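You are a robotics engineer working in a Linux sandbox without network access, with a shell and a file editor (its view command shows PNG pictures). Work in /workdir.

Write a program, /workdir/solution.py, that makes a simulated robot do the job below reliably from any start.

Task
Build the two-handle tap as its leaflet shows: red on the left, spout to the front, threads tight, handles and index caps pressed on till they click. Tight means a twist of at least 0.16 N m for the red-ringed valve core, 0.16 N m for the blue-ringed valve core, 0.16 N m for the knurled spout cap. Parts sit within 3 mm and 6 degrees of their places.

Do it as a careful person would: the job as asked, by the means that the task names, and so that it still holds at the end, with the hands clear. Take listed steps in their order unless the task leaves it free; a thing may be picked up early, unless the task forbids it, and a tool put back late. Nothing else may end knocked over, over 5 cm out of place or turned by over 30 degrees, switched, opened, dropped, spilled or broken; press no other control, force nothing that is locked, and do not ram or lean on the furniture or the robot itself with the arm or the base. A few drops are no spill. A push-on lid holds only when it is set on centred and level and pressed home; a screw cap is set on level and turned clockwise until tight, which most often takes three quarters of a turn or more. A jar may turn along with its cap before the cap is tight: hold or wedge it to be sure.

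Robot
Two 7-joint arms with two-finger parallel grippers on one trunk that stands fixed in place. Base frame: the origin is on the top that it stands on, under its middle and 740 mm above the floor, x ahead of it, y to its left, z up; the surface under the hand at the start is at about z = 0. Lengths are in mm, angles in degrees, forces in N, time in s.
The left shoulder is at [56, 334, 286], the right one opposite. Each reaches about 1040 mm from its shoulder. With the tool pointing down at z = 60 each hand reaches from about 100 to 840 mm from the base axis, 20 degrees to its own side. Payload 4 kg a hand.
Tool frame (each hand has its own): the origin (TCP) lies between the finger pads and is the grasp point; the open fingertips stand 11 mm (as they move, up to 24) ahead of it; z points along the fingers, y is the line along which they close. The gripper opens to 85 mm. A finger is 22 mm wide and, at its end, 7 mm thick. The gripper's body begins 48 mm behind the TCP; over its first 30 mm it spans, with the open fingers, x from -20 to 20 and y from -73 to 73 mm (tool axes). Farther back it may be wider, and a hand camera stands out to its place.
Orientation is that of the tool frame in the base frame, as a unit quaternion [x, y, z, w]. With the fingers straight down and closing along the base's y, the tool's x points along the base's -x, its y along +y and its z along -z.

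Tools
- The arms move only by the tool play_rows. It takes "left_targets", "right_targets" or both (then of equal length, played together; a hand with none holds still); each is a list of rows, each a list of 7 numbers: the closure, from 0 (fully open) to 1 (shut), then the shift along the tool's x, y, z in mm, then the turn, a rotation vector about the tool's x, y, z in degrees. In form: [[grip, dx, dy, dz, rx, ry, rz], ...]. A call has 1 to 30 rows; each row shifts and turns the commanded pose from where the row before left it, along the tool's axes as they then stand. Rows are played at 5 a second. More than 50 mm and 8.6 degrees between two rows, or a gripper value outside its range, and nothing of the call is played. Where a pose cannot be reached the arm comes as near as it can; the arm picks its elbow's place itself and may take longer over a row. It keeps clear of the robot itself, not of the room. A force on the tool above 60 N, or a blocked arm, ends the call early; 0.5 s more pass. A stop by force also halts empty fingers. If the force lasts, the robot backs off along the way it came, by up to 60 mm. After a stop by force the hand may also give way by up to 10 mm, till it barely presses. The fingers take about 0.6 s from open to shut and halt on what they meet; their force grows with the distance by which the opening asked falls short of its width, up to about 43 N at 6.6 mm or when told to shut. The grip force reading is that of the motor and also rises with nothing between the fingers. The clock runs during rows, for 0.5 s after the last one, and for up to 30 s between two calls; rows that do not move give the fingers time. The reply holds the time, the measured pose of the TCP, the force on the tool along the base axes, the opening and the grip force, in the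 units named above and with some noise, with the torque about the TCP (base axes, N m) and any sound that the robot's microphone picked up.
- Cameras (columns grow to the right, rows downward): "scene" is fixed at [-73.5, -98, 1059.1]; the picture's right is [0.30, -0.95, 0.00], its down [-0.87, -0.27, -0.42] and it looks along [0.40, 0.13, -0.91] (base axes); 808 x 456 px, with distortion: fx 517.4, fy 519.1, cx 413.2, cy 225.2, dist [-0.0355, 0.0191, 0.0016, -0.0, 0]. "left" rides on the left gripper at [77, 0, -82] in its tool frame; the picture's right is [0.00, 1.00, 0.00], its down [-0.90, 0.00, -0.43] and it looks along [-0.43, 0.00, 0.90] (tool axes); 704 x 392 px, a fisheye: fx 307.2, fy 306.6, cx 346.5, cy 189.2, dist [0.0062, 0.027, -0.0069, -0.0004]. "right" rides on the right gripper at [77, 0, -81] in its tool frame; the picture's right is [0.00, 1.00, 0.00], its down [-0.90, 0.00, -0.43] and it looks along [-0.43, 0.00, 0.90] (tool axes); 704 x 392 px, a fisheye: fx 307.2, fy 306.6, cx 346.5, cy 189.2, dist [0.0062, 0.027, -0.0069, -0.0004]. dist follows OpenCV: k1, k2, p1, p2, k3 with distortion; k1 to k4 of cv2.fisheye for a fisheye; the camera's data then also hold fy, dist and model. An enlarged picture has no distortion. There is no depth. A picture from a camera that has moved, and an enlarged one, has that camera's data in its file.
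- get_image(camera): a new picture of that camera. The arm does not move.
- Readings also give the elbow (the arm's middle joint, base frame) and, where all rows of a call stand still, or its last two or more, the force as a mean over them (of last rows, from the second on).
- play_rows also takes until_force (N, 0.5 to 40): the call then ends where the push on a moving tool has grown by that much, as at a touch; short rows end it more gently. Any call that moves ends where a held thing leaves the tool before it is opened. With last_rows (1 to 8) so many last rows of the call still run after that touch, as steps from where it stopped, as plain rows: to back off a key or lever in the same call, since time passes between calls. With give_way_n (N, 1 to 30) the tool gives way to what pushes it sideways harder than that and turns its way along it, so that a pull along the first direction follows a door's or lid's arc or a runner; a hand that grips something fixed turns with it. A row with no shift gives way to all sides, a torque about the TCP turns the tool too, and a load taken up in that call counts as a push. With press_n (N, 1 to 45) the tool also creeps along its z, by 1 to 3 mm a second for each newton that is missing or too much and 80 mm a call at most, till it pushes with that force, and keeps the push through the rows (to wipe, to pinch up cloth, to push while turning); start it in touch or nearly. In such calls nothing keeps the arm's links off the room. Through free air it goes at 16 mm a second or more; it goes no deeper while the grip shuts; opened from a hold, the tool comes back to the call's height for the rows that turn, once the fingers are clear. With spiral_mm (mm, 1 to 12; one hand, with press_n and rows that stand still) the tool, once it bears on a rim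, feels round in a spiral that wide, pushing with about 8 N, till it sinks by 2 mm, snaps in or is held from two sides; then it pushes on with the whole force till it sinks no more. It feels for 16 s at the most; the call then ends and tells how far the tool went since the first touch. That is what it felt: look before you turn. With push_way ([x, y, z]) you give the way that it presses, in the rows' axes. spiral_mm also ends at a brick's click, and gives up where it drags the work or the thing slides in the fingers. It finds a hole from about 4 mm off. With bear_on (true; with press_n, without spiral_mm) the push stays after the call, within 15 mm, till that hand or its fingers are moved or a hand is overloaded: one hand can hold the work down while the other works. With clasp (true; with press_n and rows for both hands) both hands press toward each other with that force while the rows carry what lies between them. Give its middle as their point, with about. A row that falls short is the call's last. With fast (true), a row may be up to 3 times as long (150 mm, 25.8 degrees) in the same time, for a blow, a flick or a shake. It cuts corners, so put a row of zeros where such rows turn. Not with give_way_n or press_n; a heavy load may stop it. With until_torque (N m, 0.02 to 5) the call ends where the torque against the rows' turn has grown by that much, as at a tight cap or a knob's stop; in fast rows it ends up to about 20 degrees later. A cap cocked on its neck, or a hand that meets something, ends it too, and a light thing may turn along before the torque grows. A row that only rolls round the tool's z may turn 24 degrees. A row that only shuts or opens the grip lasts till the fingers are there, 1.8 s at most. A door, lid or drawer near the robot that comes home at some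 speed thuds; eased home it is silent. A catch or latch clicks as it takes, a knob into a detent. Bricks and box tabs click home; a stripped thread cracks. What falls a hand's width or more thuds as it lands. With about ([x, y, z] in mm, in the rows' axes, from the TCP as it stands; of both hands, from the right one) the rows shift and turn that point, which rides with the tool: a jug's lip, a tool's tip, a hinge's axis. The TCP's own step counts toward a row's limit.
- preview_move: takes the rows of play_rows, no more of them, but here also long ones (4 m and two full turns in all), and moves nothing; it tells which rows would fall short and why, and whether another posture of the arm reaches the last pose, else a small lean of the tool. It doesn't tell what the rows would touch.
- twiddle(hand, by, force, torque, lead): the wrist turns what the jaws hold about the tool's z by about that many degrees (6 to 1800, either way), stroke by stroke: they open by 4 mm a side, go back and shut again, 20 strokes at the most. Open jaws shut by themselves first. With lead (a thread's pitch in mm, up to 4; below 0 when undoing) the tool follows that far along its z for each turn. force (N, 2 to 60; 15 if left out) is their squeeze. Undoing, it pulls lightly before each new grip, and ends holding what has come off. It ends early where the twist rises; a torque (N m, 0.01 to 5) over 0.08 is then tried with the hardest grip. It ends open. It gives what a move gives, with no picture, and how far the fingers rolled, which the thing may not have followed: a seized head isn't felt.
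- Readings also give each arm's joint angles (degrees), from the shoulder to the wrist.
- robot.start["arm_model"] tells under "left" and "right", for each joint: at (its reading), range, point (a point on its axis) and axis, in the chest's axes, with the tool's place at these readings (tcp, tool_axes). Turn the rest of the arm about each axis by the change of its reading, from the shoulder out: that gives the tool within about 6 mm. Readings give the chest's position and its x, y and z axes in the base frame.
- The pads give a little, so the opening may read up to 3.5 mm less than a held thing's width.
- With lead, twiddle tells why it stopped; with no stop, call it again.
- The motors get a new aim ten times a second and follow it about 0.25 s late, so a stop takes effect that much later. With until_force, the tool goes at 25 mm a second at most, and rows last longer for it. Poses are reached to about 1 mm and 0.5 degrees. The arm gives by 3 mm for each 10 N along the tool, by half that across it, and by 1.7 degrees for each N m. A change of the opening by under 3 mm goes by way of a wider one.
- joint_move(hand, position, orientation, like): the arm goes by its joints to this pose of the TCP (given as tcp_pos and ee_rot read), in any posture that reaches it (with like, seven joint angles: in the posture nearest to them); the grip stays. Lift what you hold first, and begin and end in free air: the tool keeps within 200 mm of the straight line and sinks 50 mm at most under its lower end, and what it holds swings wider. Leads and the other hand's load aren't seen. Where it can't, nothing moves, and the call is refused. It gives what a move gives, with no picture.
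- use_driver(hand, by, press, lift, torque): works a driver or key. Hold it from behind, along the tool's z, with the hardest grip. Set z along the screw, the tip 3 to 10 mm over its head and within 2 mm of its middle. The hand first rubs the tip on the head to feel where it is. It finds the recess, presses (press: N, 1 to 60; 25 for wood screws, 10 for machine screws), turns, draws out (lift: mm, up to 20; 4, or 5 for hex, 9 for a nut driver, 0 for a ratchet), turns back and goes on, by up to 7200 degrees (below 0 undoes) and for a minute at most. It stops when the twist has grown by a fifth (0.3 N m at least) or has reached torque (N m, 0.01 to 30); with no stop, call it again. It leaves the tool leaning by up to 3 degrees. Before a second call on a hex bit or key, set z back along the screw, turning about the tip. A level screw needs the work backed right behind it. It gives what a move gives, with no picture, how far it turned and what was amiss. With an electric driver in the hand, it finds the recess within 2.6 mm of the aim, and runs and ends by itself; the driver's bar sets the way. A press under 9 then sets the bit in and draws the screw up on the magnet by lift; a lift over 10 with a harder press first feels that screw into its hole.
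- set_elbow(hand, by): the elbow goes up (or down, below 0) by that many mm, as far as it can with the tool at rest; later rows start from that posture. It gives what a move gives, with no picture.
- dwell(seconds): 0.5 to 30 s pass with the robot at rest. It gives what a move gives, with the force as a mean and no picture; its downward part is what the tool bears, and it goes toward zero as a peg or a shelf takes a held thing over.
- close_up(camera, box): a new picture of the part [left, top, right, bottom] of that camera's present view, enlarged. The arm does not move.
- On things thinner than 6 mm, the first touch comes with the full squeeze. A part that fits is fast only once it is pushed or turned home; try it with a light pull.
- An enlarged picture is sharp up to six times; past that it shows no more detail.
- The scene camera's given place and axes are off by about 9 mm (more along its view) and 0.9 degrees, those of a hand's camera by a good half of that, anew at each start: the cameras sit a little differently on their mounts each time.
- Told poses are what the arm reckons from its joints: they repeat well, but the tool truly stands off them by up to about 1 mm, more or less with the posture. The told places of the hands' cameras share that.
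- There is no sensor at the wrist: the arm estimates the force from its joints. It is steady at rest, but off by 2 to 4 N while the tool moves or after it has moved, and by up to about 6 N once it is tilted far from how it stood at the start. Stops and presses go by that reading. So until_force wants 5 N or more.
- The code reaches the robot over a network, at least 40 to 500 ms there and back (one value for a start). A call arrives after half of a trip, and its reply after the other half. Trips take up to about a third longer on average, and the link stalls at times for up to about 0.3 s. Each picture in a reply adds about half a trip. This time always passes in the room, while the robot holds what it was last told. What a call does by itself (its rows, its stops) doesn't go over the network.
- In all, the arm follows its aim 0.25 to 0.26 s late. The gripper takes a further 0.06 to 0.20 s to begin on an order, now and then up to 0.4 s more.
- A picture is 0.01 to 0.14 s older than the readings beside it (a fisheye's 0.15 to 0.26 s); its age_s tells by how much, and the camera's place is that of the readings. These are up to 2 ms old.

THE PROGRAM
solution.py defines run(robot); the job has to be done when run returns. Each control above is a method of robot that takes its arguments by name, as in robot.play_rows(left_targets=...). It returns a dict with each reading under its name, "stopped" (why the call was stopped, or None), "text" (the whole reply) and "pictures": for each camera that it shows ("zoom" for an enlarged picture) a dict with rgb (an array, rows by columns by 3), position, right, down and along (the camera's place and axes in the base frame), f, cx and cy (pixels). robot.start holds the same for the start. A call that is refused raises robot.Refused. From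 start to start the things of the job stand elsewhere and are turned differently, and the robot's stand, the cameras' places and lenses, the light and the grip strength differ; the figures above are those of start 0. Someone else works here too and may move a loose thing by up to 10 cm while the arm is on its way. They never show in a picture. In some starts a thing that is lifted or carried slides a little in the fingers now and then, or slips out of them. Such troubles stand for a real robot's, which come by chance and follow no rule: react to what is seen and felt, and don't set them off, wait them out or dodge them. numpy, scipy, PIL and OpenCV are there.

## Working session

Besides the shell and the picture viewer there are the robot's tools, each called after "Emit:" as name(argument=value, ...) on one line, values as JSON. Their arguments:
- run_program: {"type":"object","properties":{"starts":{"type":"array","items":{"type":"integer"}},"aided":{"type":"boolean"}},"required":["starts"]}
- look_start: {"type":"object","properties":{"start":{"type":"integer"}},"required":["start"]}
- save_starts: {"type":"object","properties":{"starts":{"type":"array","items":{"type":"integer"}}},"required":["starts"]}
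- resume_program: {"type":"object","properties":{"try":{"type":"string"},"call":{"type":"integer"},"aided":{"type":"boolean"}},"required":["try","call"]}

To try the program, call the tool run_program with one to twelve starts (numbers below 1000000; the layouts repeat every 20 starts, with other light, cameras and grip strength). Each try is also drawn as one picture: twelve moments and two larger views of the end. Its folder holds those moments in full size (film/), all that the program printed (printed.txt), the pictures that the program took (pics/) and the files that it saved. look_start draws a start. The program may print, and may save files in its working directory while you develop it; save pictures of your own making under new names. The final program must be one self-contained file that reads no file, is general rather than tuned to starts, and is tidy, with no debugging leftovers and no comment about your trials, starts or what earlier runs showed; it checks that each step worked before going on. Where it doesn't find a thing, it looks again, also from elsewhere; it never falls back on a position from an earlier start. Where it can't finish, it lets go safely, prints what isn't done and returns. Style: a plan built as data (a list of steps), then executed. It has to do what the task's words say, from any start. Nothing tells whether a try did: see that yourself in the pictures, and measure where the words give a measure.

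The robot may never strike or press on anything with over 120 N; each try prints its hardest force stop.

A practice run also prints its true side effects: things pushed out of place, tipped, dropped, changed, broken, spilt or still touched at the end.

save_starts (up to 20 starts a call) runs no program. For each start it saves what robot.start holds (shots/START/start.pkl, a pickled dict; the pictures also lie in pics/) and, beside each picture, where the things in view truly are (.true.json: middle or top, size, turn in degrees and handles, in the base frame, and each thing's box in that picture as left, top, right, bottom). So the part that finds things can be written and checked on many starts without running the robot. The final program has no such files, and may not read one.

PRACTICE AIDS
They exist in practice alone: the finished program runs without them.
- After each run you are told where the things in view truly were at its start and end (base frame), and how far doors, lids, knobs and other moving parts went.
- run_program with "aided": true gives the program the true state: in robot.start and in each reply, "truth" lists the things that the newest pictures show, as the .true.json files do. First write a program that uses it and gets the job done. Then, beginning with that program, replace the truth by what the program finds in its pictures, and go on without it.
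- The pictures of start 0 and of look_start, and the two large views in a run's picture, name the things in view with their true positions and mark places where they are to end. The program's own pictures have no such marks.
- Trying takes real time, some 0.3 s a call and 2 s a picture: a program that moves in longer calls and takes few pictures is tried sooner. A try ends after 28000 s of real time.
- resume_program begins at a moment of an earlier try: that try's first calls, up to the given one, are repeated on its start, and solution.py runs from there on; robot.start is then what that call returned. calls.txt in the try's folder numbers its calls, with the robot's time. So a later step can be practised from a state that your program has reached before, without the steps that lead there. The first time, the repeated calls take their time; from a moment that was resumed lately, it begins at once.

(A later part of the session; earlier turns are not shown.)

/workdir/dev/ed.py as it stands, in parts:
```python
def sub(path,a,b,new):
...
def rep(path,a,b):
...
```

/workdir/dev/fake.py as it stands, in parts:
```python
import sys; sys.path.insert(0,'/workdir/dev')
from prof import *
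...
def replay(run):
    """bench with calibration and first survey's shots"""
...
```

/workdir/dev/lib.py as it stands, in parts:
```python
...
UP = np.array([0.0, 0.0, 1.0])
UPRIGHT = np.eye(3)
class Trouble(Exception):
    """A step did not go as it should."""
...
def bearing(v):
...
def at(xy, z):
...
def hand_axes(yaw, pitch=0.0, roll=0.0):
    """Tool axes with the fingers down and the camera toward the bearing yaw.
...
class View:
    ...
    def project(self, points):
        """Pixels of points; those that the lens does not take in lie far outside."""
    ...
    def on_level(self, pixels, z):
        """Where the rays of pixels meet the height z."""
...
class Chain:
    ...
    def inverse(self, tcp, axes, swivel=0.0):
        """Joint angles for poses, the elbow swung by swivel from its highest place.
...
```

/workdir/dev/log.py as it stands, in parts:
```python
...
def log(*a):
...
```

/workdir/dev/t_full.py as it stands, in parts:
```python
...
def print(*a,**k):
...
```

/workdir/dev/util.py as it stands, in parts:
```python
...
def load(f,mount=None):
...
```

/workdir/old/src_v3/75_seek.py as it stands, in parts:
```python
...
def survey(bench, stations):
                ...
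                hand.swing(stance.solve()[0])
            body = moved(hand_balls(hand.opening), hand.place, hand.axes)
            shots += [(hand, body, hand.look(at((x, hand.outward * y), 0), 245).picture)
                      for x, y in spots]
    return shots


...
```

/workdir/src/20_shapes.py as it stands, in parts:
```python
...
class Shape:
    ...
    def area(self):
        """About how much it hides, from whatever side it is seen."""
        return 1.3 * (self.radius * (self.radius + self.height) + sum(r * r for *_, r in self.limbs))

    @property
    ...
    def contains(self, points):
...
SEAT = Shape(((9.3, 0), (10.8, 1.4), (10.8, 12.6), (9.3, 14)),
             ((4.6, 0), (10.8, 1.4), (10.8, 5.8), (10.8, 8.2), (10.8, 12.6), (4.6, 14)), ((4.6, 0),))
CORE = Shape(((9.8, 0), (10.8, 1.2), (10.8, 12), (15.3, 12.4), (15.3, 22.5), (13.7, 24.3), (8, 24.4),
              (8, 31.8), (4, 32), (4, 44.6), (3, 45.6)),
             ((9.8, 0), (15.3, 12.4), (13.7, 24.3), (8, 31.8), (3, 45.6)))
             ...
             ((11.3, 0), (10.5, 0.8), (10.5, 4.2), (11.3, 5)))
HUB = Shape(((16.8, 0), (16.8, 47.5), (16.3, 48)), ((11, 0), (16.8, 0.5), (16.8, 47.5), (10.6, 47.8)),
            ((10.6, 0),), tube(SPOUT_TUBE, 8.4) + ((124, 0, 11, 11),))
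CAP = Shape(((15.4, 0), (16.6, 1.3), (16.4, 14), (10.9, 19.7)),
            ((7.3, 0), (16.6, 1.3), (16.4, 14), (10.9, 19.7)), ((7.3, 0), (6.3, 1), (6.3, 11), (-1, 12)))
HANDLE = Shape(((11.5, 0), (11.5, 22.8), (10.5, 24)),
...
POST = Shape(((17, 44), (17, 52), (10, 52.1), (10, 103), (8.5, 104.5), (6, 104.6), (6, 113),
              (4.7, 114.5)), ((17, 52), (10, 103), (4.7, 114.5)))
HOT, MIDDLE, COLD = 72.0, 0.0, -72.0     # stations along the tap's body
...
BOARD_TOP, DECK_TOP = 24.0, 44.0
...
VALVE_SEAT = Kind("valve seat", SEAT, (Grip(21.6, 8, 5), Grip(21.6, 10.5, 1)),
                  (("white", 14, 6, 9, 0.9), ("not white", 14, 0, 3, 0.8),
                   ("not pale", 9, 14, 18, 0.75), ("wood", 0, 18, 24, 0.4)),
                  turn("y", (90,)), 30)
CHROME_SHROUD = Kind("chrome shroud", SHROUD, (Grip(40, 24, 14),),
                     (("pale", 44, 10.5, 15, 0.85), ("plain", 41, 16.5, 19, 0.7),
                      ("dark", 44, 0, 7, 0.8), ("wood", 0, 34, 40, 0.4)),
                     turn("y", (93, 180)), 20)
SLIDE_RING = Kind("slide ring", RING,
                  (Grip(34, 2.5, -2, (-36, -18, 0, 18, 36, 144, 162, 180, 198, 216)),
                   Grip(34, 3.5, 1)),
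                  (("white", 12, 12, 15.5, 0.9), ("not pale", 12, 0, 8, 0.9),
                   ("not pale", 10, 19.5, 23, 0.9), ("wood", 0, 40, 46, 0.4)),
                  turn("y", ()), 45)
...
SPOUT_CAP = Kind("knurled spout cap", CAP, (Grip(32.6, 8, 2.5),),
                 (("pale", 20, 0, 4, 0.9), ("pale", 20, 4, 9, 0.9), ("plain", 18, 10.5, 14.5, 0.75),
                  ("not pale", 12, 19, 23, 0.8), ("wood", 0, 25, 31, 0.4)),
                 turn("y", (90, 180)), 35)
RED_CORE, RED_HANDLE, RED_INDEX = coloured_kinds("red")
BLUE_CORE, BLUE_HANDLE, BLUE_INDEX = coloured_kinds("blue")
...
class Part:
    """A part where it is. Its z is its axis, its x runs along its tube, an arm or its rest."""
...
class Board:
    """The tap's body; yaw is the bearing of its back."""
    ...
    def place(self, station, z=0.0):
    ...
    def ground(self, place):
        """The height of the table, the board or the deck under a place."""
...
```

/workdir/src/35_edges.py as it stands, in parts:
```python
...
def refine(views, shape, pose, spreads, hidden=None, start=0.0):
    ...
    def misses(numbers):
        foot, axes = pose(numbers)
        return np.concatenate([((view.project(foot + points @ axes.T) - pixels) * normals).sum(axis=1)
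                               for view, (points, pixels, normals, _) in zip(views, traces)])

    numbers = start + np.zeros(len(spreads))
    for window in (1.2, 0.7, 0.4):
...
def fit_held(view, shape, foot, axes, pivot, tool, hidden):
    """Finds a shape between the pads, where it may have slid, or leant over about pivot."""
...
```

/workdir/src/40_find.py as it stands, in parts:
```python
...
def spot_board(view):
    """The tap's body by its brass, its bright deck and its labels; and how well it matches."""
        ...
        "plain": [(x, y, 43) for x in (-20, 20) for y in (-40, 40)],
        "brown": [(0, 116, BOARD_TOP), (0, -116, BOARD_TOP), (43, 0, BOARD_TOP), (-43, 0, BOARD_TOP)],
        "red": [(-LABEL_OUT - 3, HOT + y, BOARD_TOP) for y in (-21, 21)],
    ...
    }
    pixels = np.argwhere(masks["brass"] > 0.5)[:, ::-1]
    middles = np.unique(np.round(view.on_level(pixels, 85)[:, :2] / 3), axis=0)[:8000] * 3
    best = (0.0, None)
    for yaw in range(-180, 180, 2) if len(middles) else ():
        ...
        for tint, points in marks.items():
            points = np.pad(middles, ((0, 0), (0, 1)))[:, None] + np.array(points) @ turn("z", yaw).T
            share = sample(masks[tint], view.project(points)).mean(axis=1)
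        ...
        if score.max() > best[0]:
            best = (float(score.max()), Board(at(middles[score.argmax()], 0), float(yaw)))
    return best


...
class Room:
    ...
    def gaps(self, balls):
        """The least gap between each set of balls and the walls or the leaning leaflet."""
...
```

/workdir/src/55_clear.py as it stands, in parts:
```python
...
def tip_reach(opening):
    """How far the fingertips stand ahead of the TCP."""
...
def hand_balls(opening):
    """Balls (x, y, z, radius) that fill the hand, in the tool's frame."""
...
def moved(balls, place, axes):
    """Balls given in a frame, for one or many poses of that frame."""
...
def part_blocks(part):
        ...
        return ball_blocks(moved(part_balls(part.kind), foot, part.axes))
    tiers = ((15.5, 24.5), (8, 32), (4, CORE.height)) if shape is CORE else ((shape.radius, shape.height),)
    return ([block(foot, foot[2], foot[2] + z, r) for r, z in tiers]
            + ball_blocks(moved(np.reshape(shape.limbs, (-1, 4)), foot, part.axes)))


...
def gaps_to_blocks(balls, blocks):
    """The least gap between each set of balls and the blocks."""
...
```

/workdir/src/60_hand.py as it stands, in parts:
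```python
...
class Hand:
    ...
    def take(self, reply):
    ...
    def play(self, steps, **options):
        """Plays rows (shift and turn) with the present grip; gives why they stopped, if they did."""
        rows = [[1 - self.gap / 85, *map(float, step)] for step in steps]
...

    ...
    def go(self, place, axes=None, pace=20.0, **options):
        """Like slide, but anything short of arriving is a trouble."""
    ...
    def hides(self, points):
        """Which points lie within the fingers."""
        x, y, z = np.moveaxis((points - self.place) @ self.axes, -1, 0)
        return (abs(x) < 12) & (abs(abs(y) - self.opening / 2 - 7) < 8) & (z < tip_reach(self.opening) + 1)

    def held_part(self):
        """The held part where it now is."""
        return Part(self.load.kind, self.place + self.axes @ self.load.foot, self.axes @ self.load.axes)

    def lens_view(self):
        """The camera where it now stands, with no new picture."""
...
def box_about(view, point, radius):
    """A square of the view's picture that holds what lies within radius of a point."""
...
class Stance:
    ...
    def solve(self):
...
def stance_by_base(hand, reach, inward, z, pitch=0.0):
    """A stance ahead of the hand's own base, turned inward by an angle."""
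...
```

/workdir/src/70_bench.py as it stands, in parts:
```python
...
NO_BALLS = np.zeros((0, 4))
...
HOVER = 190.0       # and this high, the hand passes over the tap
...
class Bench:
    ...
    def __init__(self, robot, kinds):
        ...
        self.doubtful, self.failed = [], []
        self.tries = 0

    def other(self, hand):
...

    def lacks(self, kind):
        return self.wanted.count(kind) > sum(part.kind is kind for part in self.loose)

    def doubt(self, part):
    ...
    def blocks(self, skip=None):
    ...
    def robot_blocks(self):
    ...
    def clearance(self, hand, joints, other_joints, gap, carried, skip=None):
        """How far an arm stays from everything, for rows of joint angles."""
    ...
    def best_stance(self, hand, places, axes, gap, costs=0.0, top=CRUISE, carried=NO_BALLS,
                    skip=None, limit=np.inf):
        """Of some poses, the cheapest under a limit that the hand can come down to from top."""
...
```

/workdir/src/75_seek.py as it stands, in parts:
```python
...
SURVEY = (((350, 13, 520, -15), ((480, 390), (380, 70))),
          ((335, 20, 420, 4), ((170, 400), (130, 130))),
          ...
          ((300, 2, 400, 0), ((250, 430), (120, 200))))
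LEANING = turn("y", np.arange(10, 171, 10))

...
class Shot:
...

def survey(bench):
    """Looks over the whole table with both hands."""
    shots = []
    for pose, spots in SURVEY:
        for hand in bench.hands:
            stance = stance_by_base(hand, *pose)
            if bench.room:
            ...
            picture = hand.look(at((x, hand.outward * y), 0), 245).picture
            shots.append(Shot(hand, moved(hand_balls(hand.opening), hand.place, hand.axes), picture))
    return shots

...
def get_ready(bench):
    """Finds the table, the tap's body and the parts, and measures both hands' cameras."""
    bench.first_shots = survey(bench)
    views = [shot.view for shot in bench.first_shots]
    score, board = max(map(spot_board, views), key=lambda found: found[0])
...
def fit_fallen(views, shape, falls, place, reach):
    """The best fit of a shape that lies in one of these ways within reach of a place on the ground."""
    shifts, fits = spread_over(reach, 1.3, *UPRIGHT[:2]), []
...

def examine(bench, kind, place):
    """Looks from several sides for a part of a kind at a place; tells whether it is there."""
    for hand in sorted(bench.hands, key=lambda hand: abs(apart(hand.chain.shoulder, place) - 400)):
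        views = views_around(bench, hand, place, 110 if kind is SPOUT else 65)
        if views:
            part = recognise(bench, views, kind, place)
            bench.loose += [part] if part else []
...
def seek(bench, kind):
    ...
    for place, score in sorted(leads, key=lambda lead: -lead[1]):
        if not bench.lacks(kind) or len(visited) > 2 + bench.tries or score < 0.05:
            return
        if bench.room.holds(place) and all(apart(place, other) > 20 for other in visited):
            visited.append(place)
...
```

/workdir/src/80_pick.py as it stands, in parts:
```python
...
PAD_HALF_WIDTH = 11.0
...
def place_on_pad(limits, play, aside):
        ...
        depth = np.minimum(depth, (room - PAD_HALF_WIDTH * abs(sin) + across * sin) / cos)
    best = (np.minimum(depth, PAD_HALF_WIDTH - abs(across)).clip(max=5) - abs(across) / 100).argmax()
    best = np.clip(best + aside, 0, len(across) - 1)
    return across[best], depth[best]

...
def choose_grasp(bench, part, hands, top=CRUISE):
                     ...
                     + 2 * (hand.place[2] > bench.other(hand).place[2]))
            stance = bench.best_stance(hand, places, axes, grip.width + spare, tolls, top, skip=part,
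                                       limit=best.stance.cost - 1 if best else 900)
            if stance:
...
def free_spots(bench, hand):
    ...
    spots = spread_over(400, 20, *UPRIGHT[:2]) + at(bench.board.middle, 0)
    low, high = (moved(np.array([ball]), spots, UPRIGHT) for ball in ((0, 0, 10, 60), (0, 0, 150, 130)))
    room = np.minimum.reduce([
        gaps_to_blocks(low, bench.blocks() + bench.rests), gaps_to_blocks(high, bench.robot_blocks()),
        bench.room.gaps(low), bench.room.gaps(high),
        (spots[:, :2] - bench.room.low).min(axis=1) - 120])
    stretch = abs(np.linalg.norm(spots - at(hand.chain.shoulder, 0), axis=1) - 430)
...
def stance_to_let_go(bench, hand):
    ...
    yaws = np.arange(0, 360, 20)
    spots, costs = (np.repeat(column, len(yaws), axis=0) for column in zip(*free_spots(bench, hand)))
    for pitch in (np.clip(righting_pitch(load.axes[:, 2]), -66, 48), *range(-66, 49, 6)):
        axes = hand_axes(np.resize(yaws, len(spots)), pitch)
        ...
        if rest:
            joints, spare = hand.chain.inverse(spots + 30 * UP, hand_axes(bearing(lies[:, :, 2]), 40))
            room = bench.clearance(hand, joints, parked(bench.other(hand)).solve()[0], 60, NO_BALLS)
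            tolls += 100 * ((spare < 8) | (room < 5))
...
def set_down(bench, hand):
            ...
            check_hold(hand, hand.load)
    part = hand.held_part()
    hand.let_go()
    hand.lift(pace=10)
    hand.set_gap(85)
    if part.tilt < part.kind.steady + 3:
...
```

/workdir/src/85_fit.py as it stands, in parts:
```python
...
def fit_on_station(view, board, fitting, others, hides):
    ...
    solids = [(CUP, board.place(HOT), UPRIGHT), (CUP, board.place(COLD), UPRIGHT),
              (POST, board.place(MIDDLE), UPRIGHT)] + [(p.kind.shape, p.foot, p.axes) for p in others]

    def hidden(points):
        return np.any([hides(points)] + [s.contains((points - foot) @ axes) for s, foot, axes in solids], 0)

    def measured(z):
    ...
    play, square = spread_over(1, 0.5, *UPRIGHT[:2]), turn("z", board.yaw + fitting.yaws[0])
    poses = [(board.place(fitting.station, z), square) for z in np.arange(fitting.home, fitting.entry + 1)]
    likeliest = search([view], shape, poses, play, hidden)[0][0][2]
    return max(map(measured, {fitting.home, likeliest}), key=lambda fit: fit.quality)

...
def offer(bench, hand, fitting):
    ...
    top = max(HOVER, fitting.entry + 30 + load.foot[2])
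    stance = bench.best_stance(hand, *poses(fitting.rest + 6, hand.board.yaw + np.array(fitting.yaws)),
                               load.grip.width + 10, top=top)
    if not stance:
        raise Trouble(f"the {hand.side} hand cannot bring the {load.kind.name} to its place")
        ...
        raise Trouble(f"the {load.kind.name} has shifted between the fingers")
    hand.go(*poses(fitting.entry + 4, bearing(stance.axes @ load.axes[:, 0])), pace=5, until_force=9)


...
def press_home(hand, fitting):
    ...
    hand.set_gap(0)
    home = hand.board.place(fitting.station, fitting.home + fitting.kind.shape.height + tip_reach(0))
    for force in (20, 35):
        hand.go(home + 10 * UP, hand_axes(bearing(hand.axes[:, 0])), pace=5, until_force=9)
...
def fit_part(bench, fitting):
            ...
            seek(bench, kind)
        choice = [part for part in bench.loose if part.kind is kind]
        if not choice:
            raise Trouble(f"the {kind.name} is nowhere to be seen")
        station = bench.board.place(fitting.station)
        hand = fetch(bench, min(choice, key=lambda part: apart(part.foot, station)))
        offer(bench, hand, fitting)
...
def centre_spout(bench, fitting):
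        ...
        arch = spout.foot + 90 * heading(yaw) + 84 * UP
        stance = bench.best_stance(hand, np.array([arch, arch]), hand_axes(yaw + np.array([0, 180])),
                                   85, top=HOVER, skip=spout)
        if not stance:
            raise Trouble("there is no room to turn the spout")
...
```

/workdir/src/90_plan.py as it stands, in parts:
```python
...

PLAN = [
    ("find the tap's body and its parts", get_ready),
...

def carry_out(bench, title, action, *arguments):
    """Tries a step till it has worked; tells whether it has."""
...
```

```bash
cd /workdir; python - <<'E'
import sys; sys.path.insert(0,'dev')
from ed import *
f='src/20_shapes.py'
rep(f,"""        return 1.3 * (self.radius * (self.radius + self.height) + sum(r * r for *_, r in self.limbs))
""","""        limbs = sum(r * r for *_, r in self.limbs)
        return 1.3 * (self.radius * (self.radius + self.height) + limbs)
""")
rep(f,"(10.8, 12.6), (4.6, 14)), ((4.6, 0),))","(10.8, 12.6), (4.6, 14)),\n             ((4.6, 0),))")
rep(f,"""(13.7, 24.3), (8, 24.4),
              (8, 31.8), (4, 32)""","""(13.7, 24.3),
              (8, 24.4), (8, 31.8), (4, 32)""")
rep(f,"(16.3, 48)), ((11, 0),","(16.3, 48)),\n            ((11, 0),")
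rep(f,"(10.9, 19.7)), ((7.3, 0), (6.3, 1)","(10.9, 19.7)),\n            ((7.3, 0), (6.3, 1)")
rep('src/35_edges.py',"""        return np.concatenate([((view.project(foot + points @ axes.T) - pixels) * normals).sum(axis=1)
                               for view, (points, pixels, normals, _) in zip(views, traces)])
""","""        return np.concatenate([
            ((view.project(foot + points @ axes.T) - pixels) * normals).sum(axis=1)
            for view, (points, pixels, normals, _) in zip(views, traces)])
""")
f='src/40_find.py'
rep(f,"[(0, 116, BOARD_TOP), (0, -116, BOARD_TOP), (43, 0, BOARD_TOP), (-43, 0, BOARD_TOP)]","[(x, y, BOARD_TOP) for x, y in ((0, 116), (0, -116), (43, 0), (-43, 0))]")
rep(f,"""    middles = np.unique(np.round(view.on_level(pixels, 85)[:, :2] / 3), axis=0)[:8000] * 3
""","""    middles = np.unique(np.round(view.on_level(pixels, 85) / 3), axis=0)[:8000] * (3, 3, 0)
""")
rep(f,"np.pad(middles, ((0, 0), (0, 1)))[:, None]","middles[:, None]")
rep(f,"Board(at(middles[score.argmax()], 0), float(yaw))","Board(middles[score.argmax()], float(yaw))")
rep('src/55_clear.py',"""    tiers = ((15.5, 24.5), (8, 32), (4, CORE.height)) if shape is CORE else ((shape.radius, shape.height),)
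""","""    tiers = ([(15.5, 24.5), (8, 32), (4, CORE.height)] if shape is CORE
             else [(shape.radius, shape.height)])
""")
f='src/60_hand.py'
rep(f,"Plays rows (shift and turn) with the present grip; gives why they stopped, if they did.","Plays rows (shift and turn) with the present grip; gives the reason for any stop.")
rep(f,"""        return (abs(x) < 12) & (abs(abs(y) - self.opening / 2 - 7) < 8) & (z < tip_reach(self.opening) + 1)
""","""        return ((abs(x) < 12) & (abs(abs(y) - self.opening / 2 - 7) < 8)
                & (z < tip_reach(self.opening) + 1))
""")
rep(f,"""        return Part(self.load.kind, self.place + self.axes @ self.load.foot, self.axes @ self.load.axes)
""","""        load = self.load
        return Part(load.kind, self.place + self.axes @ load.foot, self.axes @ load.axes)
""")
f='src/75_seek.py'
rep(f,"""            shots.append(Shot(hand, moved(hand_balls(hand.opening), hand.place, hand.axes), picture))
""","""            body = moved(hand_balls(hand.opening), hand.place, hand.axes)
            shots.append(Shot(hand, body, picture))
""")
rep(f,"The best fit of a shape that lies in one of these ways within reach of a place on the ground.","The best fit of a shape that lies in one of these ways near a place on the ground.")
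rep(f,'LEANING = ','''# How the stances are changed when a survey has been in vain.
SURVEY_SHIFTS = ((0, 0, 0, 0), (60, -2, -50, 10), (-25, 3, 70, 0))
LEANING = ''')
rep(f,'''def survey(bench):
    """Looks over the whole table with both hands."""
''','''def survey(bench, repeats):
    """Looks over the whole table with both hands; from elsewhere when it has to be repeated."""
''')
rep(f,"""    shots = []
    for pose, spots in SURVEY:""","""    shots, shift = [], np.array(SURVEY_SHIFTS[repeats % len(SURVEY_SHIFTS)])
    for pose, spots in SURVEY:""")
rep(f,"stance_by_base(hand, *pose)","stance_by_base(hand, *(pose + shift))")
rep(f,"bench.first_shots = survey(bench)","bench.first_shots = survey(bench, bench.tries)")
rep(f,"    shots = survey(bench)\n","    shots = survey(bench, bench.vain_searches)\n")
rep(f,"""or score < 0.05:
            return
""","""or score < 0.05:
            break
""")
rep(f,"""            examine(bench, kind, place)
""","""            examine(bench, kind, place)
    if not bench.spares(kind):
        bench.vain_searches += 1
        raise Trouble(f"the {kind.name} is nowhere to be seen")
    bench.vain_searches = 0
""")
f='src/70_bench.py'
rep(f,"self.tries = 0","self.tries = self.vain_searches = 0")
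rep(f,"""    def lacks(self, kind):
        return self.wanted.count(kind) > sum(part.kind is kind for part in self.loose)
""","""    def stock(self, kind):
        return [part for part in self.loose if part.kind is kind]

    def lacks(self, kind):
        return self.wanted.count(kind) > len(self.stock(kind))
""")
rep('src/75_seek.py',"bench.spares(kind)","bench.stock(kind)")
f='src/80_pick.py'
rep(f,"""    best = (np.minimum(depth, PAD_HALF_WIDTH - abs(across)).clip(max=5) - abs(across) / 100).argmax()
    best = np.clip(best + aside, 0, len(across) - 1)
""","""    from_edge = np.minimum(depth, PAD_HALF_WIDTH - abs(across)).clip(max=5)
    best = np.clip((from_edge - abs(across) / 100).argmax() + aside, 0, len(across) - 1)
""")
rep(f,"""grip.width + spare, tolls, top, skip=part,
                                       limit=""","""grip.width + spare, tolls, top,
                                       skip=part, limit=""")
rep(f,"""    low, high = (moved(np.array([ball]), spots, UPRIGHT) for ball in ((0, 0, 10, 60), (0, 0, 150, 130)))
    room = np.minimum.reduce([
        gaps_to_blocks(low, bench.blocks() + bench.rests), gaps_to_blocks(high, bench.robot_blocks()),
        bench.room.gaps(low), bench.room.gaps(high),
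""","""    low = moved(np.array([(0, 0, 10, 60)]), spots, UPRIGHT)
    high = moved(np.array([(0, 0, 150, 130)]), spots, UPRIGHT)
    room = np.minimum.reduce([
        gaps_to_blocks(low, bench.blocks() + bench.rests), bench.room.gaps(low),
        gaps_to_blocks(high, bench.robot_blocks()), bench.room.gaps(high),
""")
rep(f,"""    spots, costs = (np.repeat(column, len(yaws), axis=0) for column in zip(*free_spots(bench, hand)))
""","""    spots, costs = (np.repeat(column, len(yaws), 0) for column in zip(*free_spots(bench, hand)))
""")
rep(f,"""            joints, spare = hand.chain.inverse(spots + 30 * UP, hand_axes(bearing(lies[:, :, 2]), 40))
""","""            leaning = hand_axes(bearing(lies[:, :, 2]), 40)
            joints, spare = hand.chain.inverse(spots + 30 * UP, leaning)
""")
f='src/85_fit.py'
rep(f,"""              (POST, board.place(MIDDLE), UPRIGHT)] + [(p.kind.shape, p.foot, p.axes) for p in others]
""","""              (POST, board.place(MIDDLE), UPRIGHT)]
    solids += [(part.kind.shape, part.foot, part.axes) for part in others]
""")
rep(f,"""        return np.any([hides(points)] + [s.contains((points - foot) @ axes) for s, foot, axes in solids], 0)
""","""        within = [solid.contains((points - foot) @ axes) for solid, foot, axes in solids]
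        return hides(points) | np.any(within, axis=0)
""")
rep(f,"""    poses = [(board.place(fitting.station, z), square) for z in np.arange(fitting.home, fitting.entry + 1)]
""","""    poses = [(board.place(fitting.station, z), square)
             for z in np.arange(fitting.home, fitting.entry + 1)]
""")
rep(f,"""    part = hand.held_part()
    fit = fit_held(view, load.kind.shape, part.foot, part.axes, hand.place + hand.axes @ load.pinched,
                   hand.axes, hand.hides)
""","""    part, pinched = hand.held_part(), hand.place + hand.axes @ load.pinched
    fit = fit_held(view, load.kind.shape, part.foot, part.axes, pinched, hand.axes, hand.hides)
""")
rep(f,"""    stance = bench.best_stance(hand, *poses(fitting.rest + 6, hand.board.yaw + np.array(fitting.yaws)),
                               load.grip.width + 10, top=top)
""","""    lowered = poses(fitting.rest + 6, hand.board.yaw + np.array(fitting.yaws))
    stance = bench.best_stance(hand, *lowered, load.grip.width + 10, top=top)
""")
rep(f,"""    hand.go(*poses(fitting.entry + 4, bearing(stance.axes @ load.axes[:, 0])), pace=5, until_force=9)
""","""    yaw = bearing(stance.axes @ load.axes[:, 0])
    hand.go(*poses(fitting.entry + 4, yaw), pace=5, until_force=9)
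""")
rep(f,"""    home = hand.board.place(fitting.station, fitting.home + fitting.kind.shape.height + tip_reach(0))
""","""    top = fitting.home + fitting.kind.shape.height
    home = hand.board.place(fitting.station, top + tip_reach(0))
""")
rep(f,"""        stance = bench.best_stance(hand, np.array([arch, arch]), hand_axes(yaw + np.array([0, 180])),
                                   85, top=HOVER, skip=spout)
""","""        stance = bench.best_stance(hand, np.array([arch, arch]), hand_axes((yaw, yaw + 180)), 85,
                                   top=HOVER, skip=spout)
""")
rep(f,"""        choice = [part for part in bench.loose if part.kind is kind]
        if not choice:
            raise Trouble(f"the {kind.name} is nowhere to be seen")
""","")
rep(f,"min(choice, key=","min(bench.stock(kind), key=")
sub('src/90_plan.py','PLAN = [','def carry_out','''# Each step: what it is called, what does it, and with what.
PLAN = [
    ("find the tap's body and its parts", get_ready),
    ("put a seat into the left cup", fit_part, Fitting(VALVE_SEAT, HOT, 70, 65, 44)),
    ("put a seat into the right cup", fit_part, Fitting(VALVE_SEAT, COLD, 70, 65, 44)),
    ("screw in the red core", fit_part, Fitting(RED_CORE, HOT, 70, 62.7, 58, screw_tight)),
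    ("screw in the blue core", fit_part, Fitting(BLUE_CORE, COLD, 70, 62.7, 58, screw_tight)),
    ("put on the left shroud", fit_part, Fitting(CHROME_SHROUD, HOT, 105, 44, 44)),
    ("put on the right shroud", fit_part, Fitting(CHROME_SHROUD, COLD, 105, 44, 44)),
    ("put on the slide ring", fit_part, Fitting(SLIDE_RING, MIDDLE, 114.5, 58, 52)),
    ("put on the spout", fit_part, SPOUT_TO_FRONT),
    ("turn the spout to the front", centre_spout, SPOUT_TO_FRONT),
    ("screw on the spout cap", fit_part,
     Fitting(SPOUT_CAP, MIDDLE, 114.5, 110.7, 105, screw_tight)),
    ("press on the red handle", fit_part,
     Fitting(RED_HANDLE, HOT, 105, 92, 90, press_home, SQUARE)),
    ("press on the blue handle", fit_part,
     Fitting(BLUE_HANDLE, COLD, 105, 92, 90, press_home, SQUARE)),
    ("press in the red index cap", fit_part,
     Fitting(RED_INDEX, HOT, 115, 109.3, 108, press_home)),
    ("press in the blue index cap", fit_part,
     Fitting(BLUE_INDEX, COLD, 115, 109.3, 108, press_home)),
    ("see that the spout is still to the front", centre_spout, SPOUT_TO_FRONT),
]


''')
E
cat > dev/t_turn.py <<'E'
def twist(bench,fitting):
    a=float(np.random.default_rng(int(bench.hands[0].lens['rgb'].sum())+len(bench.fitted)).choice([-22,-9,5,14,25]))
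    log('   TWIST',a);centre_spout(bench,replace(fitting,yaws=(180+a,)))
PLAN.insert(-1,('twist2',twist,SPOUT_TO_FRONT));PLAN.insert(9,('twist1',twist,SPOUT_TO_FRONT))
E
dev/build.sh lib; awk 'length>100{print FILENAME":"FNR}' src/*.py
cat > dev/t3.py <<'E'
import sys,glob; sys.path.insert(0,'/workdir/dev')
from fake import *
for run in sorted(map(os.path.basename,glob.glob('/workdir/runs/029*')+glob.glob('/workdir/runs/030*'))):
    b,shots,s=replay(run);out=[]
    for shift in SURVEY_SHIFTS:
        for h in b.hands: h.take(h.robot.start)
        m=[];sp_=[]
        for pose,spots in SURVEY:
            for h in b.hands:
                st=stance_by_base(h,*(pose+np.array(shift)));q,spare=st.solve();sp_.append(spare)
                m.append(b.clearance(h,np.linspace(h.joints,q,30),b.other(h).joints,85,NO_BALLS).min());h.joints=q;h.place,h.axes=st.place,st.axes
                for x,y in spots: box_about(h.lens_view(),at((x,h.outward*y),0),245)
        out.append((round(min(m[:2])),round(min(m[2:])),round(min(sp_))))
    print(s%20,out,end=' | ')
sc,bd=max((spot_board(s.view) for s in shots[:4]),key=lambda f:f[0]);print(sc,bd)
E
python dev/t3.py
```

```text
0 [(29, 30, 19), (29, 30, 14), (29, 30, 6)] | 5 [(15, 30, 19), (30, 30, 14), (8, 30, 6)] | 6 [(30, 30, 19), (30, 30, 14), (30, 30, 6)] | 9 [(30, 30, 19), (30, 27, 14), (30, 30, 6)] | 12 [(9, 30, 19), (11, 30, 14), (3, 30, 6)] | 15 [(30, 30, 19), (30, 30, 14), (30, 30, 6)] | 18 [(30, 30, 19), (30, 28, 14), (30, 30, 6)] | 3 [(30, 30, 19), (30, 30, 14), (30, 30, 6)] | 1 [(30, 30, 19), (30, 30, 14), (30, 30, 6)] | 2 [(25, 30, 19), (25, 28, 14), (25, 30, 6)] | 4 [(30, 30, 19), (30, 30, 14), (30, 30, 6)] | 7 [(30, 30, 19), (30, 27, 14), (30, 30, 6)] | 11 [(30, 30, 19), (30, 30, 14), (30, 30, 6)] | 13 [(30, 30, 19), (30,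 28, 14), (30, 30, 6)] | 14 [(30, 30, 19), (30, 30, 14), (30, 30, 6)] | 17 [(30, 30, 19), (30, 27, 14), (30, 30, 6)] | 0.5869197845458984 Board(middle=array([357., -99.,   0.]), yaw=0.0)
```

```bash
cd /workdir; ls; ls dev; cat dev/build.sh; cat dev/t_full.py; cat dev/t_drop.py; cat dev/t_turn.py; wc -l src/*
```

```text
__pycache__
dev
log.txt
old
pics
runs
shots
solution.py
src
start0
truths.txt
M0.npy
P0.pkl
a.png
b.png
base0.py
build.sh
cal0.pkl
ed.py
ev_cast.py
ev_cast2.py
ev_close.py
ev_flip.py
ev_grasp.py
ev_held.py
ev_new.py
ev_parts.py
ev_rec.py
ev_rec2.py
ev_right.py
ev_station.py
ev_stock.py
fake.py
geo1.py
geo2.py
hs.py
lib.py
log.py
looks.py
mont.py
ov.py
pics.py
prof.py
rec2.pkl
scenes0.png
scenes12.png
scenes16.png
scenes4.png
scenes8.png
seg.sh
sets.py
show.pkl
st.py
stats.py
t1.py
t2.py
t3.py
t_drop.py
t_first.py
t_full.py
t_geo.py
t_latch.py
t_second.py
t_show.py
t_survey.py
t_turn.py
tube.py
tube2.py
util.py
#!/bin/bash
# build.sh [dev script]  -> solution.py ; always dev/lib.py
cd /workdir; cat src/*.py > dev/lib.py
if [ "$1" = "lib" ]; then exit 0; fi
cat src/*.py $@ > solution.py

import pickle,traceback
_run=run
def wrap_fn(name,show):
    f=globals()[name]
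    def g(*a,**k):
        t=time.process_time()
        try: r=f(*a,**k)
        except Trouble as e: log('   !',name,e);raise
        s=show(r,*a)
        if s: log('  ',name,s,'cpu%.1f'%(time.process_time()-t))
        return r
    globals()[name]=g
def sp(p): return p and f"{p.kind.name} [{short(p.foot)}] yaw{p.yaw:.0f} tilt{p.tilt:.0f} s{p.score:.2f}"
def ss(s): return f"{s.hand.side} [{short(s.place)}] yaw{bearing(s.axes[:,0]):.0f} pitch{-np.degrees(np.arcsin(s.axes[2,0])):.0f} sw{s.swivel} cost{s.cost:.0f}"
def sf(f): return f"[{short(f.foot)}] yaw{bearing(f.axes[:,0]):.0f} tilt{angle_between(f.axes[:,2],UP):.1f} q{f.quality:.2f}"
def after_ready(r,b):
    pickle.dump({h.side:(h.mount,h.drift,h.board.middle,h.board.yaw,h.camera_place,h.camera_axes) for h in b.hands},open('cal.pkl','wb'))
    pickle.dump(vars(b.room),open('room.pkl','wb'));return str([h.board for h in b.hands])
wrap_fn('get_ready',after_ready)
wrap_fn('take_stock',lambda r,b,s:'; '.join(map(sp,b.loose)))
wrap_fn('choose_grasp',lambda r,*a:ss(r.stance)+f' gap{r.gap} pinch[{short(r.load.pinched)}]')
QS=[]
wrap_fn('fit_resting',lambda r,*a:QS.append(r.quality))
wrap_fn('look_closely',lambda r,b,h,p,*a:sp(p)+' q%.2f'%max(QS))
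_lc=look_closely
def look_closely(*a):
    QS.clear()
    try: return _lc(*a)
    except Trouble: log('   QS',np.round(QS,2).tolist());raise
wrap_fn('fit_held',lambda r,v,s,foot,axes,piv,tool,hid:f"d[{short((r.foot-foot)@tool)}] lean{angle_between(r.axes[:,2],axes[:,2]):.1f} q{r.quality:.2f}")
wrap_fn('fit_on_station',lambda r,v,board,f,*a:f.kind.name+' '+sf(r)+' dz%.1f'%(r.foot[2]-f.home))
wrap_fn('fit_fallen',lambda r,*a:sf(r))
wrap_fn('tint_share',lambda r,*a:None if r>0.6 or r<0.1 else '%.2f'%r)
wrap_fn('lower',lambda r,h,f:'foot z%.1f'%h.held_part().foot[2])
wrap_fn('set_down',lambda r,*a:sp(r))
PLAN[0]=(PLAN[0][0],get_ready)
_carry=carry_out
def carry_out(bench,title,*a):
    bench.hands[0].robot.bench=bench;log('=====',title,'cpu%.0f'%time.process_time());return _carry(bench,title,*a)
_print=print
def print(*a,**k):
    if 'file' in k: return _print(*a,**k)
    log('!!!!!',*a);_print(str(a[0]).replace('Trouble while trying to ','')[:130])
def run(robot):
    try: _run(Logged(robot))
    except Exception as e: log(traceback.format_exc());print(repr(e)[:150])
_offer=offer;DROPPED=set();RNG=[]
def offer(bench,hand,fitting):
    if not RNG: RNG.append(np.random.default_rng(int(hand.lens['rgb'].sum())))
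    rng=RNG[0]
    if fitting not in DROPPED:
        DROPPED.add(fitting)
        if rng.random()<DROP.get(fitting.kind.shape,0.4):
            u=rng.uniform(0,0.85);goal=hand.board.place(fitting.station,200);start=hand.aim.copy()
            p=start+u*(goal-start);d=unit(at(goal-start,0))*rng.uniform(0,20)
            if apart(p,bench.board.middle)<200: p[2]=195
            hand.go(at(start,p[2]));hand.slide(p)
            log('   DROP',fitting.kind.name,'u%.2f'%u,hand.place)
            hand.gap=hand.opening+6;hand.play([[*d@hand.aim_axes,0,0,0]]*2);hand.set_gap(0)
            raise Trouble('DROP')
    return _offer(bench,hand,fitting)
DROP={RING:0.7,HUB:0.7,CAP:0.7,SEAT:0.4,CORE:0.25,SHROUD:0.4,HANDLE:0.35,INDEX:0.6}
def print(*a,**k):
    if 'file' in k: return _print(*a,**k)
    log('!!!!!',*a)
    if 'Trouble' not in str(a[0]): _print(str(a[0])[:60])
def twist(bench,fitting):
    a=float(np.random.default_rng(int(bench.hands[0].lens['rgb'].sum())+len(bench.fitted)).choice([-22,-9,5,14,25]))
    log('   TWIST',a);centre_spout(bench,replace(fitting,yaws=(180+a,)))
PLAN.insert(-1,('twist2',twist,SPOUT_TO_FRONT));PLAN.insert(9,('twist1',twist,SPOUT_TO_FRONT))
   82 src/10_head.py
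  225 src/20_shapes.py
   69 src/30_view.py
  144 src/35_edges.py
   27 src/36_calib.py
  234 src/40_find.py
   60 src/50_kin.py
   90 src/55_clear.py
  207 src/60_hand.py
  165 src/70_bench.py
  233 src/75_seek.py
  237 src/80_pick.py
  236 src/85_fit.py
   53 src/90_plan.py
 2062 total
```

```bash
cd /workdir; cat dev/log.py
```

```text
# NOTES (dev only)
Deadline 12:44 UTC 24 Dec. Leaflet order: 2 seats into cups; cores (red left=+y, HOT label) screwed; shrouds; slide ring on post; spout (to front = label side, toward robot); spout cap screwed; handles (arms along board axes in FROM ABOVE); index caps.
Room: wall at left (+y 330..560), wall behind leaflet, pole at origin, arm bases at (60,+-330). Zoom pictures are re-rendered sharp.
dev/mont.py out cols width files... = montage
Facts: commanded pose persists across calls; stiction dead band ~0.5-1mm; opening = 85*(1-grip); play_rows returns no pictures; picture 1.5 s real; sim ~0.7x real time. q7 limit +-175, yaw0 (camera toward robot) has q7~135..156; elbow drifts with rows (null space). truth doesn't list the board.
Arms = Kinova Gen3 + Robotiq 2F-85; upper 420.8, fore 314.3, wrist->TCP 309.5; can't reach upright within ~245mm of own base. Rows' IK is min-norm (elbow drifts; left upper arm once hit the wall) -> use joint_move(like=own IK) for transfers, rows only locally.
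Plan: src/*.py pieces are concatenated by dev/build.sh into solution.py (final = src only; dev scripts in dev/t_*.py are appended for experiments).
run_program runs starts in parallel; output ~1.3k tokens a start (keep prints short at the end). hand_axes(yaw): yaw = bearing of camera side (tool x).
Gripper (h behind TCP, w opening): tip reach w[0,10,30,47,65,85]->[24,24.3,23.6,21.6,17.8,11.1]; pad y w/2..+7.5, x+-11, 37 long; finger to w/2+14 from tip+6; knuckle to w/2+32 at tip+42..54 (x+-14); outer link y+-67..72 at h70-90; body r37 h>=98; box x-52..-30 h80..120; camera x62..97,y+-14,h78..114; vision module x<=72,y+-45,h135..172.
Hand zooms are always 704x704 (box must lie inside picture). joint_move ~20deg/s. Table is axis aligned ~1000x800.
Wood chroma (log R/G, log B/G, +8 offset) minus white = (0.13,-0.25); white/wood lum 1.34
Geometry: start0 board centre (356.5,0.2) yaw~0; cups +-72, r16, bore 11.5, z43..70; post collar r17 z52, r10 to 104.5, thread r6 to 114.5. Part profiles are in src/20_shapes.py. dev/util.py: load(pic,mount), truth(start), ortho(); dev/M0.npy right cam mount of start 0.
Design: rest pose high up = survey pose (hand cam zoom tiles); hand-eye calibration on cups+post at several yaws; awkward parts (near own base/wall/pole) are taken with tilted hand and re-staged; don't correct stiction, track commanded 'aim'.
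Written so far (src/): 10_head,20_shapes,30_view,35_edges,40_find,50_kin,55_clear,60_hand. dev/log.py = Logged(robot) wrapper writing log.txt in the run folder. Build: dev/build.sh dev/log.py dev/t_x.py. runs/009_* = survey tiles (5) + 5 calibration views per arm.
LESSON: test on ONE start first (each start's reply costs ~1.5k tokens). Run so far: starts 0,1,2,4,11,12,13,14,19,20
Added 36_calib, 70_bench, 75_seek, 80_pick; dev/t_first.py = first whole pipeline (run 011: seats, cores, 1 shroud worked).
Truth finals: seat 44-58, core 58-104 (thread starts at foot 62.7, pitch 1.5, ~1050deg; twiddle 65s/call; text 'stopped: the twist at the wrist rose to the torque asked for'; torque 0.3 no crack), shroud 44-88. Calibration needs TCP xy baseline (else yaw unobservable). Arm hunts +-1mm between calls -> take tool place from picture's camera position.
import time, re, json
TRUTHS=open('truths.txt','w')
LOG=open('log.txt','w')
np.set_printoptions(suppress=True,linewidth=200,precision=1)
def log(*a):
    print(*a,file=LOG,flush=True)
def short(v): return ','.join(f'{x:.1f}'.rstrip('0').rstrip('.').replace('-0','0') if abs(x)<0.05 else f'{x:.1f}' for x in v)
class Logged:
    def __init__(s,robot):
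        s.r=robot;s.start=robot.start;s.Refused=robot.Refused;s.n=0;s.truth=robot.start.get('truth');s.pics=0;s.known=[dict(t) for t in s.truth or []];s.bench=None;s.rel=None
    def tr(s,name,near):
        T=[t for t in (s.truth or []) if t['name']==name]
        if T:
            t=min(T,key=lambda t:apart(t['centre'],near));log('   TRUTH',t['name'],t['centre'],'yaw',t['yaw'],'tilt',t['tilt'])
    def watch(s,r):
        held=[h for h in (s.bench.hands if s.bench else []) if h.load]
        h=held[0] if held else None
        if not h: s.rel=None
        T=list(s.truth or [])
        if h:
            R=Rotation.from_quat(r[h.side+'_ee_rot']).as_matrix();P=np.array(r[h.side+'_tcp_pos'])
            mine=[t for t in T if t['name']==h.load.kind.name and np.linalg.norm(t['centre']-P)<(95 if 'swivel' in t['name'] else 42)]
            if mine and h.gap<1:
                t=min(mine,key=lambda t:np.linalg.norm(t['centre']-P));rel=(t['centre']-P)@R
                tilt=t['tilt']-angle_between((R@h.load.axes)[:,2],UP)
                if s.rel is None or np.abs(rel-s.rel[:3]).max()>1.9 or abs(tilt-s.rel[3])>3: log('   HELD' if s.rel is None else '   SLID',t['name'],rel,'tilt %.0f'%tilt,'exp',h.load.foot+h.load.axes[:,2]*h.load.kind.shape.height/2);s.rel=np.append(rel,tilt)
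        for t in T:
            if h and t['name']==h.load.kind.name or t['centre'][2]>45: continue
            if not any(k['name']==t['name'] and np.linalg.norm(np.subtract(k['centre'],t['centre']))<3 and abs(k['tilt']-t['tilt'])<6 for k in s.known):
                old=[k for k in s.known if k['name']==t['name']]
                if len(old)>=(2 if t['name'] in('valve seat','chrome shroud') else 1): log('   MOVED',t['name'],'->',t['centre'],'yaw',t['yaw'],'tilt',t['tilt'])
                s.known.append(dict(t))
    def __getattr__(s,name):
        def f(**k):
            s.n+=1
            h=k.get('hand') or k.get('camera') or ('left' if 'left_targets' in k else 'right')
            d=[(f'{len(b)}x[{short(b[-1][:4])}]' if a.endswith('targets') else f'{a}={b}') for a,b in k.items() if a not in('orientation','hand','like','position','camera','box')]
            try: r=getattr(s.r,name)(**k)
            except s.Refused as e: s.n-=1;log('  #',name,h,k,'REFUSED',e);raise
            s.truth=r.get('truth')
            extra=[l for l in r['text'].split('\n') if not re.match(r'(left|right)(_| joints)|chest|t:|.*times; it has|taken',l)]
            extra=[re.sub(r'; the commanded pose now lies.*| \((left|right) hand\)','',e).replace('the force on the tool changed by as much as was asked','TOUCH') for e in extra]
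            st=f"t{r['t']:.0f} p[{short(r[h+'_tcp_pos'])}] F[{short(r[h+'_contact_force'])}] T{r[h+'_wrist_torque'][2]} o{r[h+'_opening']}" if 't' in r and h+'_tcp_pos' in r else ''
            if name=='joint_move': st+=f" q{np.round(r[h+'_joint angles']).astype(int).tolist()}".replace(', ',',')
            if name=='close_up': st+=f'pic{s.pics}';print(json.dumps([s.pics,h,s.truth]),file=TRUTHS,flush=True);s.pics+=1
            log('  #%d'%s.n,{'play_rows':'rows','joint_move':'jm','close_up':'cu'}.get(name,name),h[0],*d,'>',st,*extra)
            if 'left_tcp_pos' in r: s.last=r
            s.watch(s.last)
            return r
        return f
```

```bash
cd /workdir; cp -r src old/src_v5; dev/build.sh dev/log.py dev/t_full.py dev/t_drop.py dev/t_turn.py; python -c "import solution; print(len(solution.PLAN)); print([p[0] for p in solution.PLAN])"
```

```text
18
["find the tap's body and its parts", 'put a seat into the left cup', 'put a seat into the right cup', 'screw in the red core', 'screw in the blue core', 'put on the left shroud', 'put on the right shroud', 'put on the slide ring', 'put on the spout', 'twist1', 'turn the spout to the front', 'screw on the spout cap', 'press on the red handle', 'press on the blue handle', 'press in the red index cap', 'press in the blue index cap', 'twist2', 'see that the spout is still to the front']
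```

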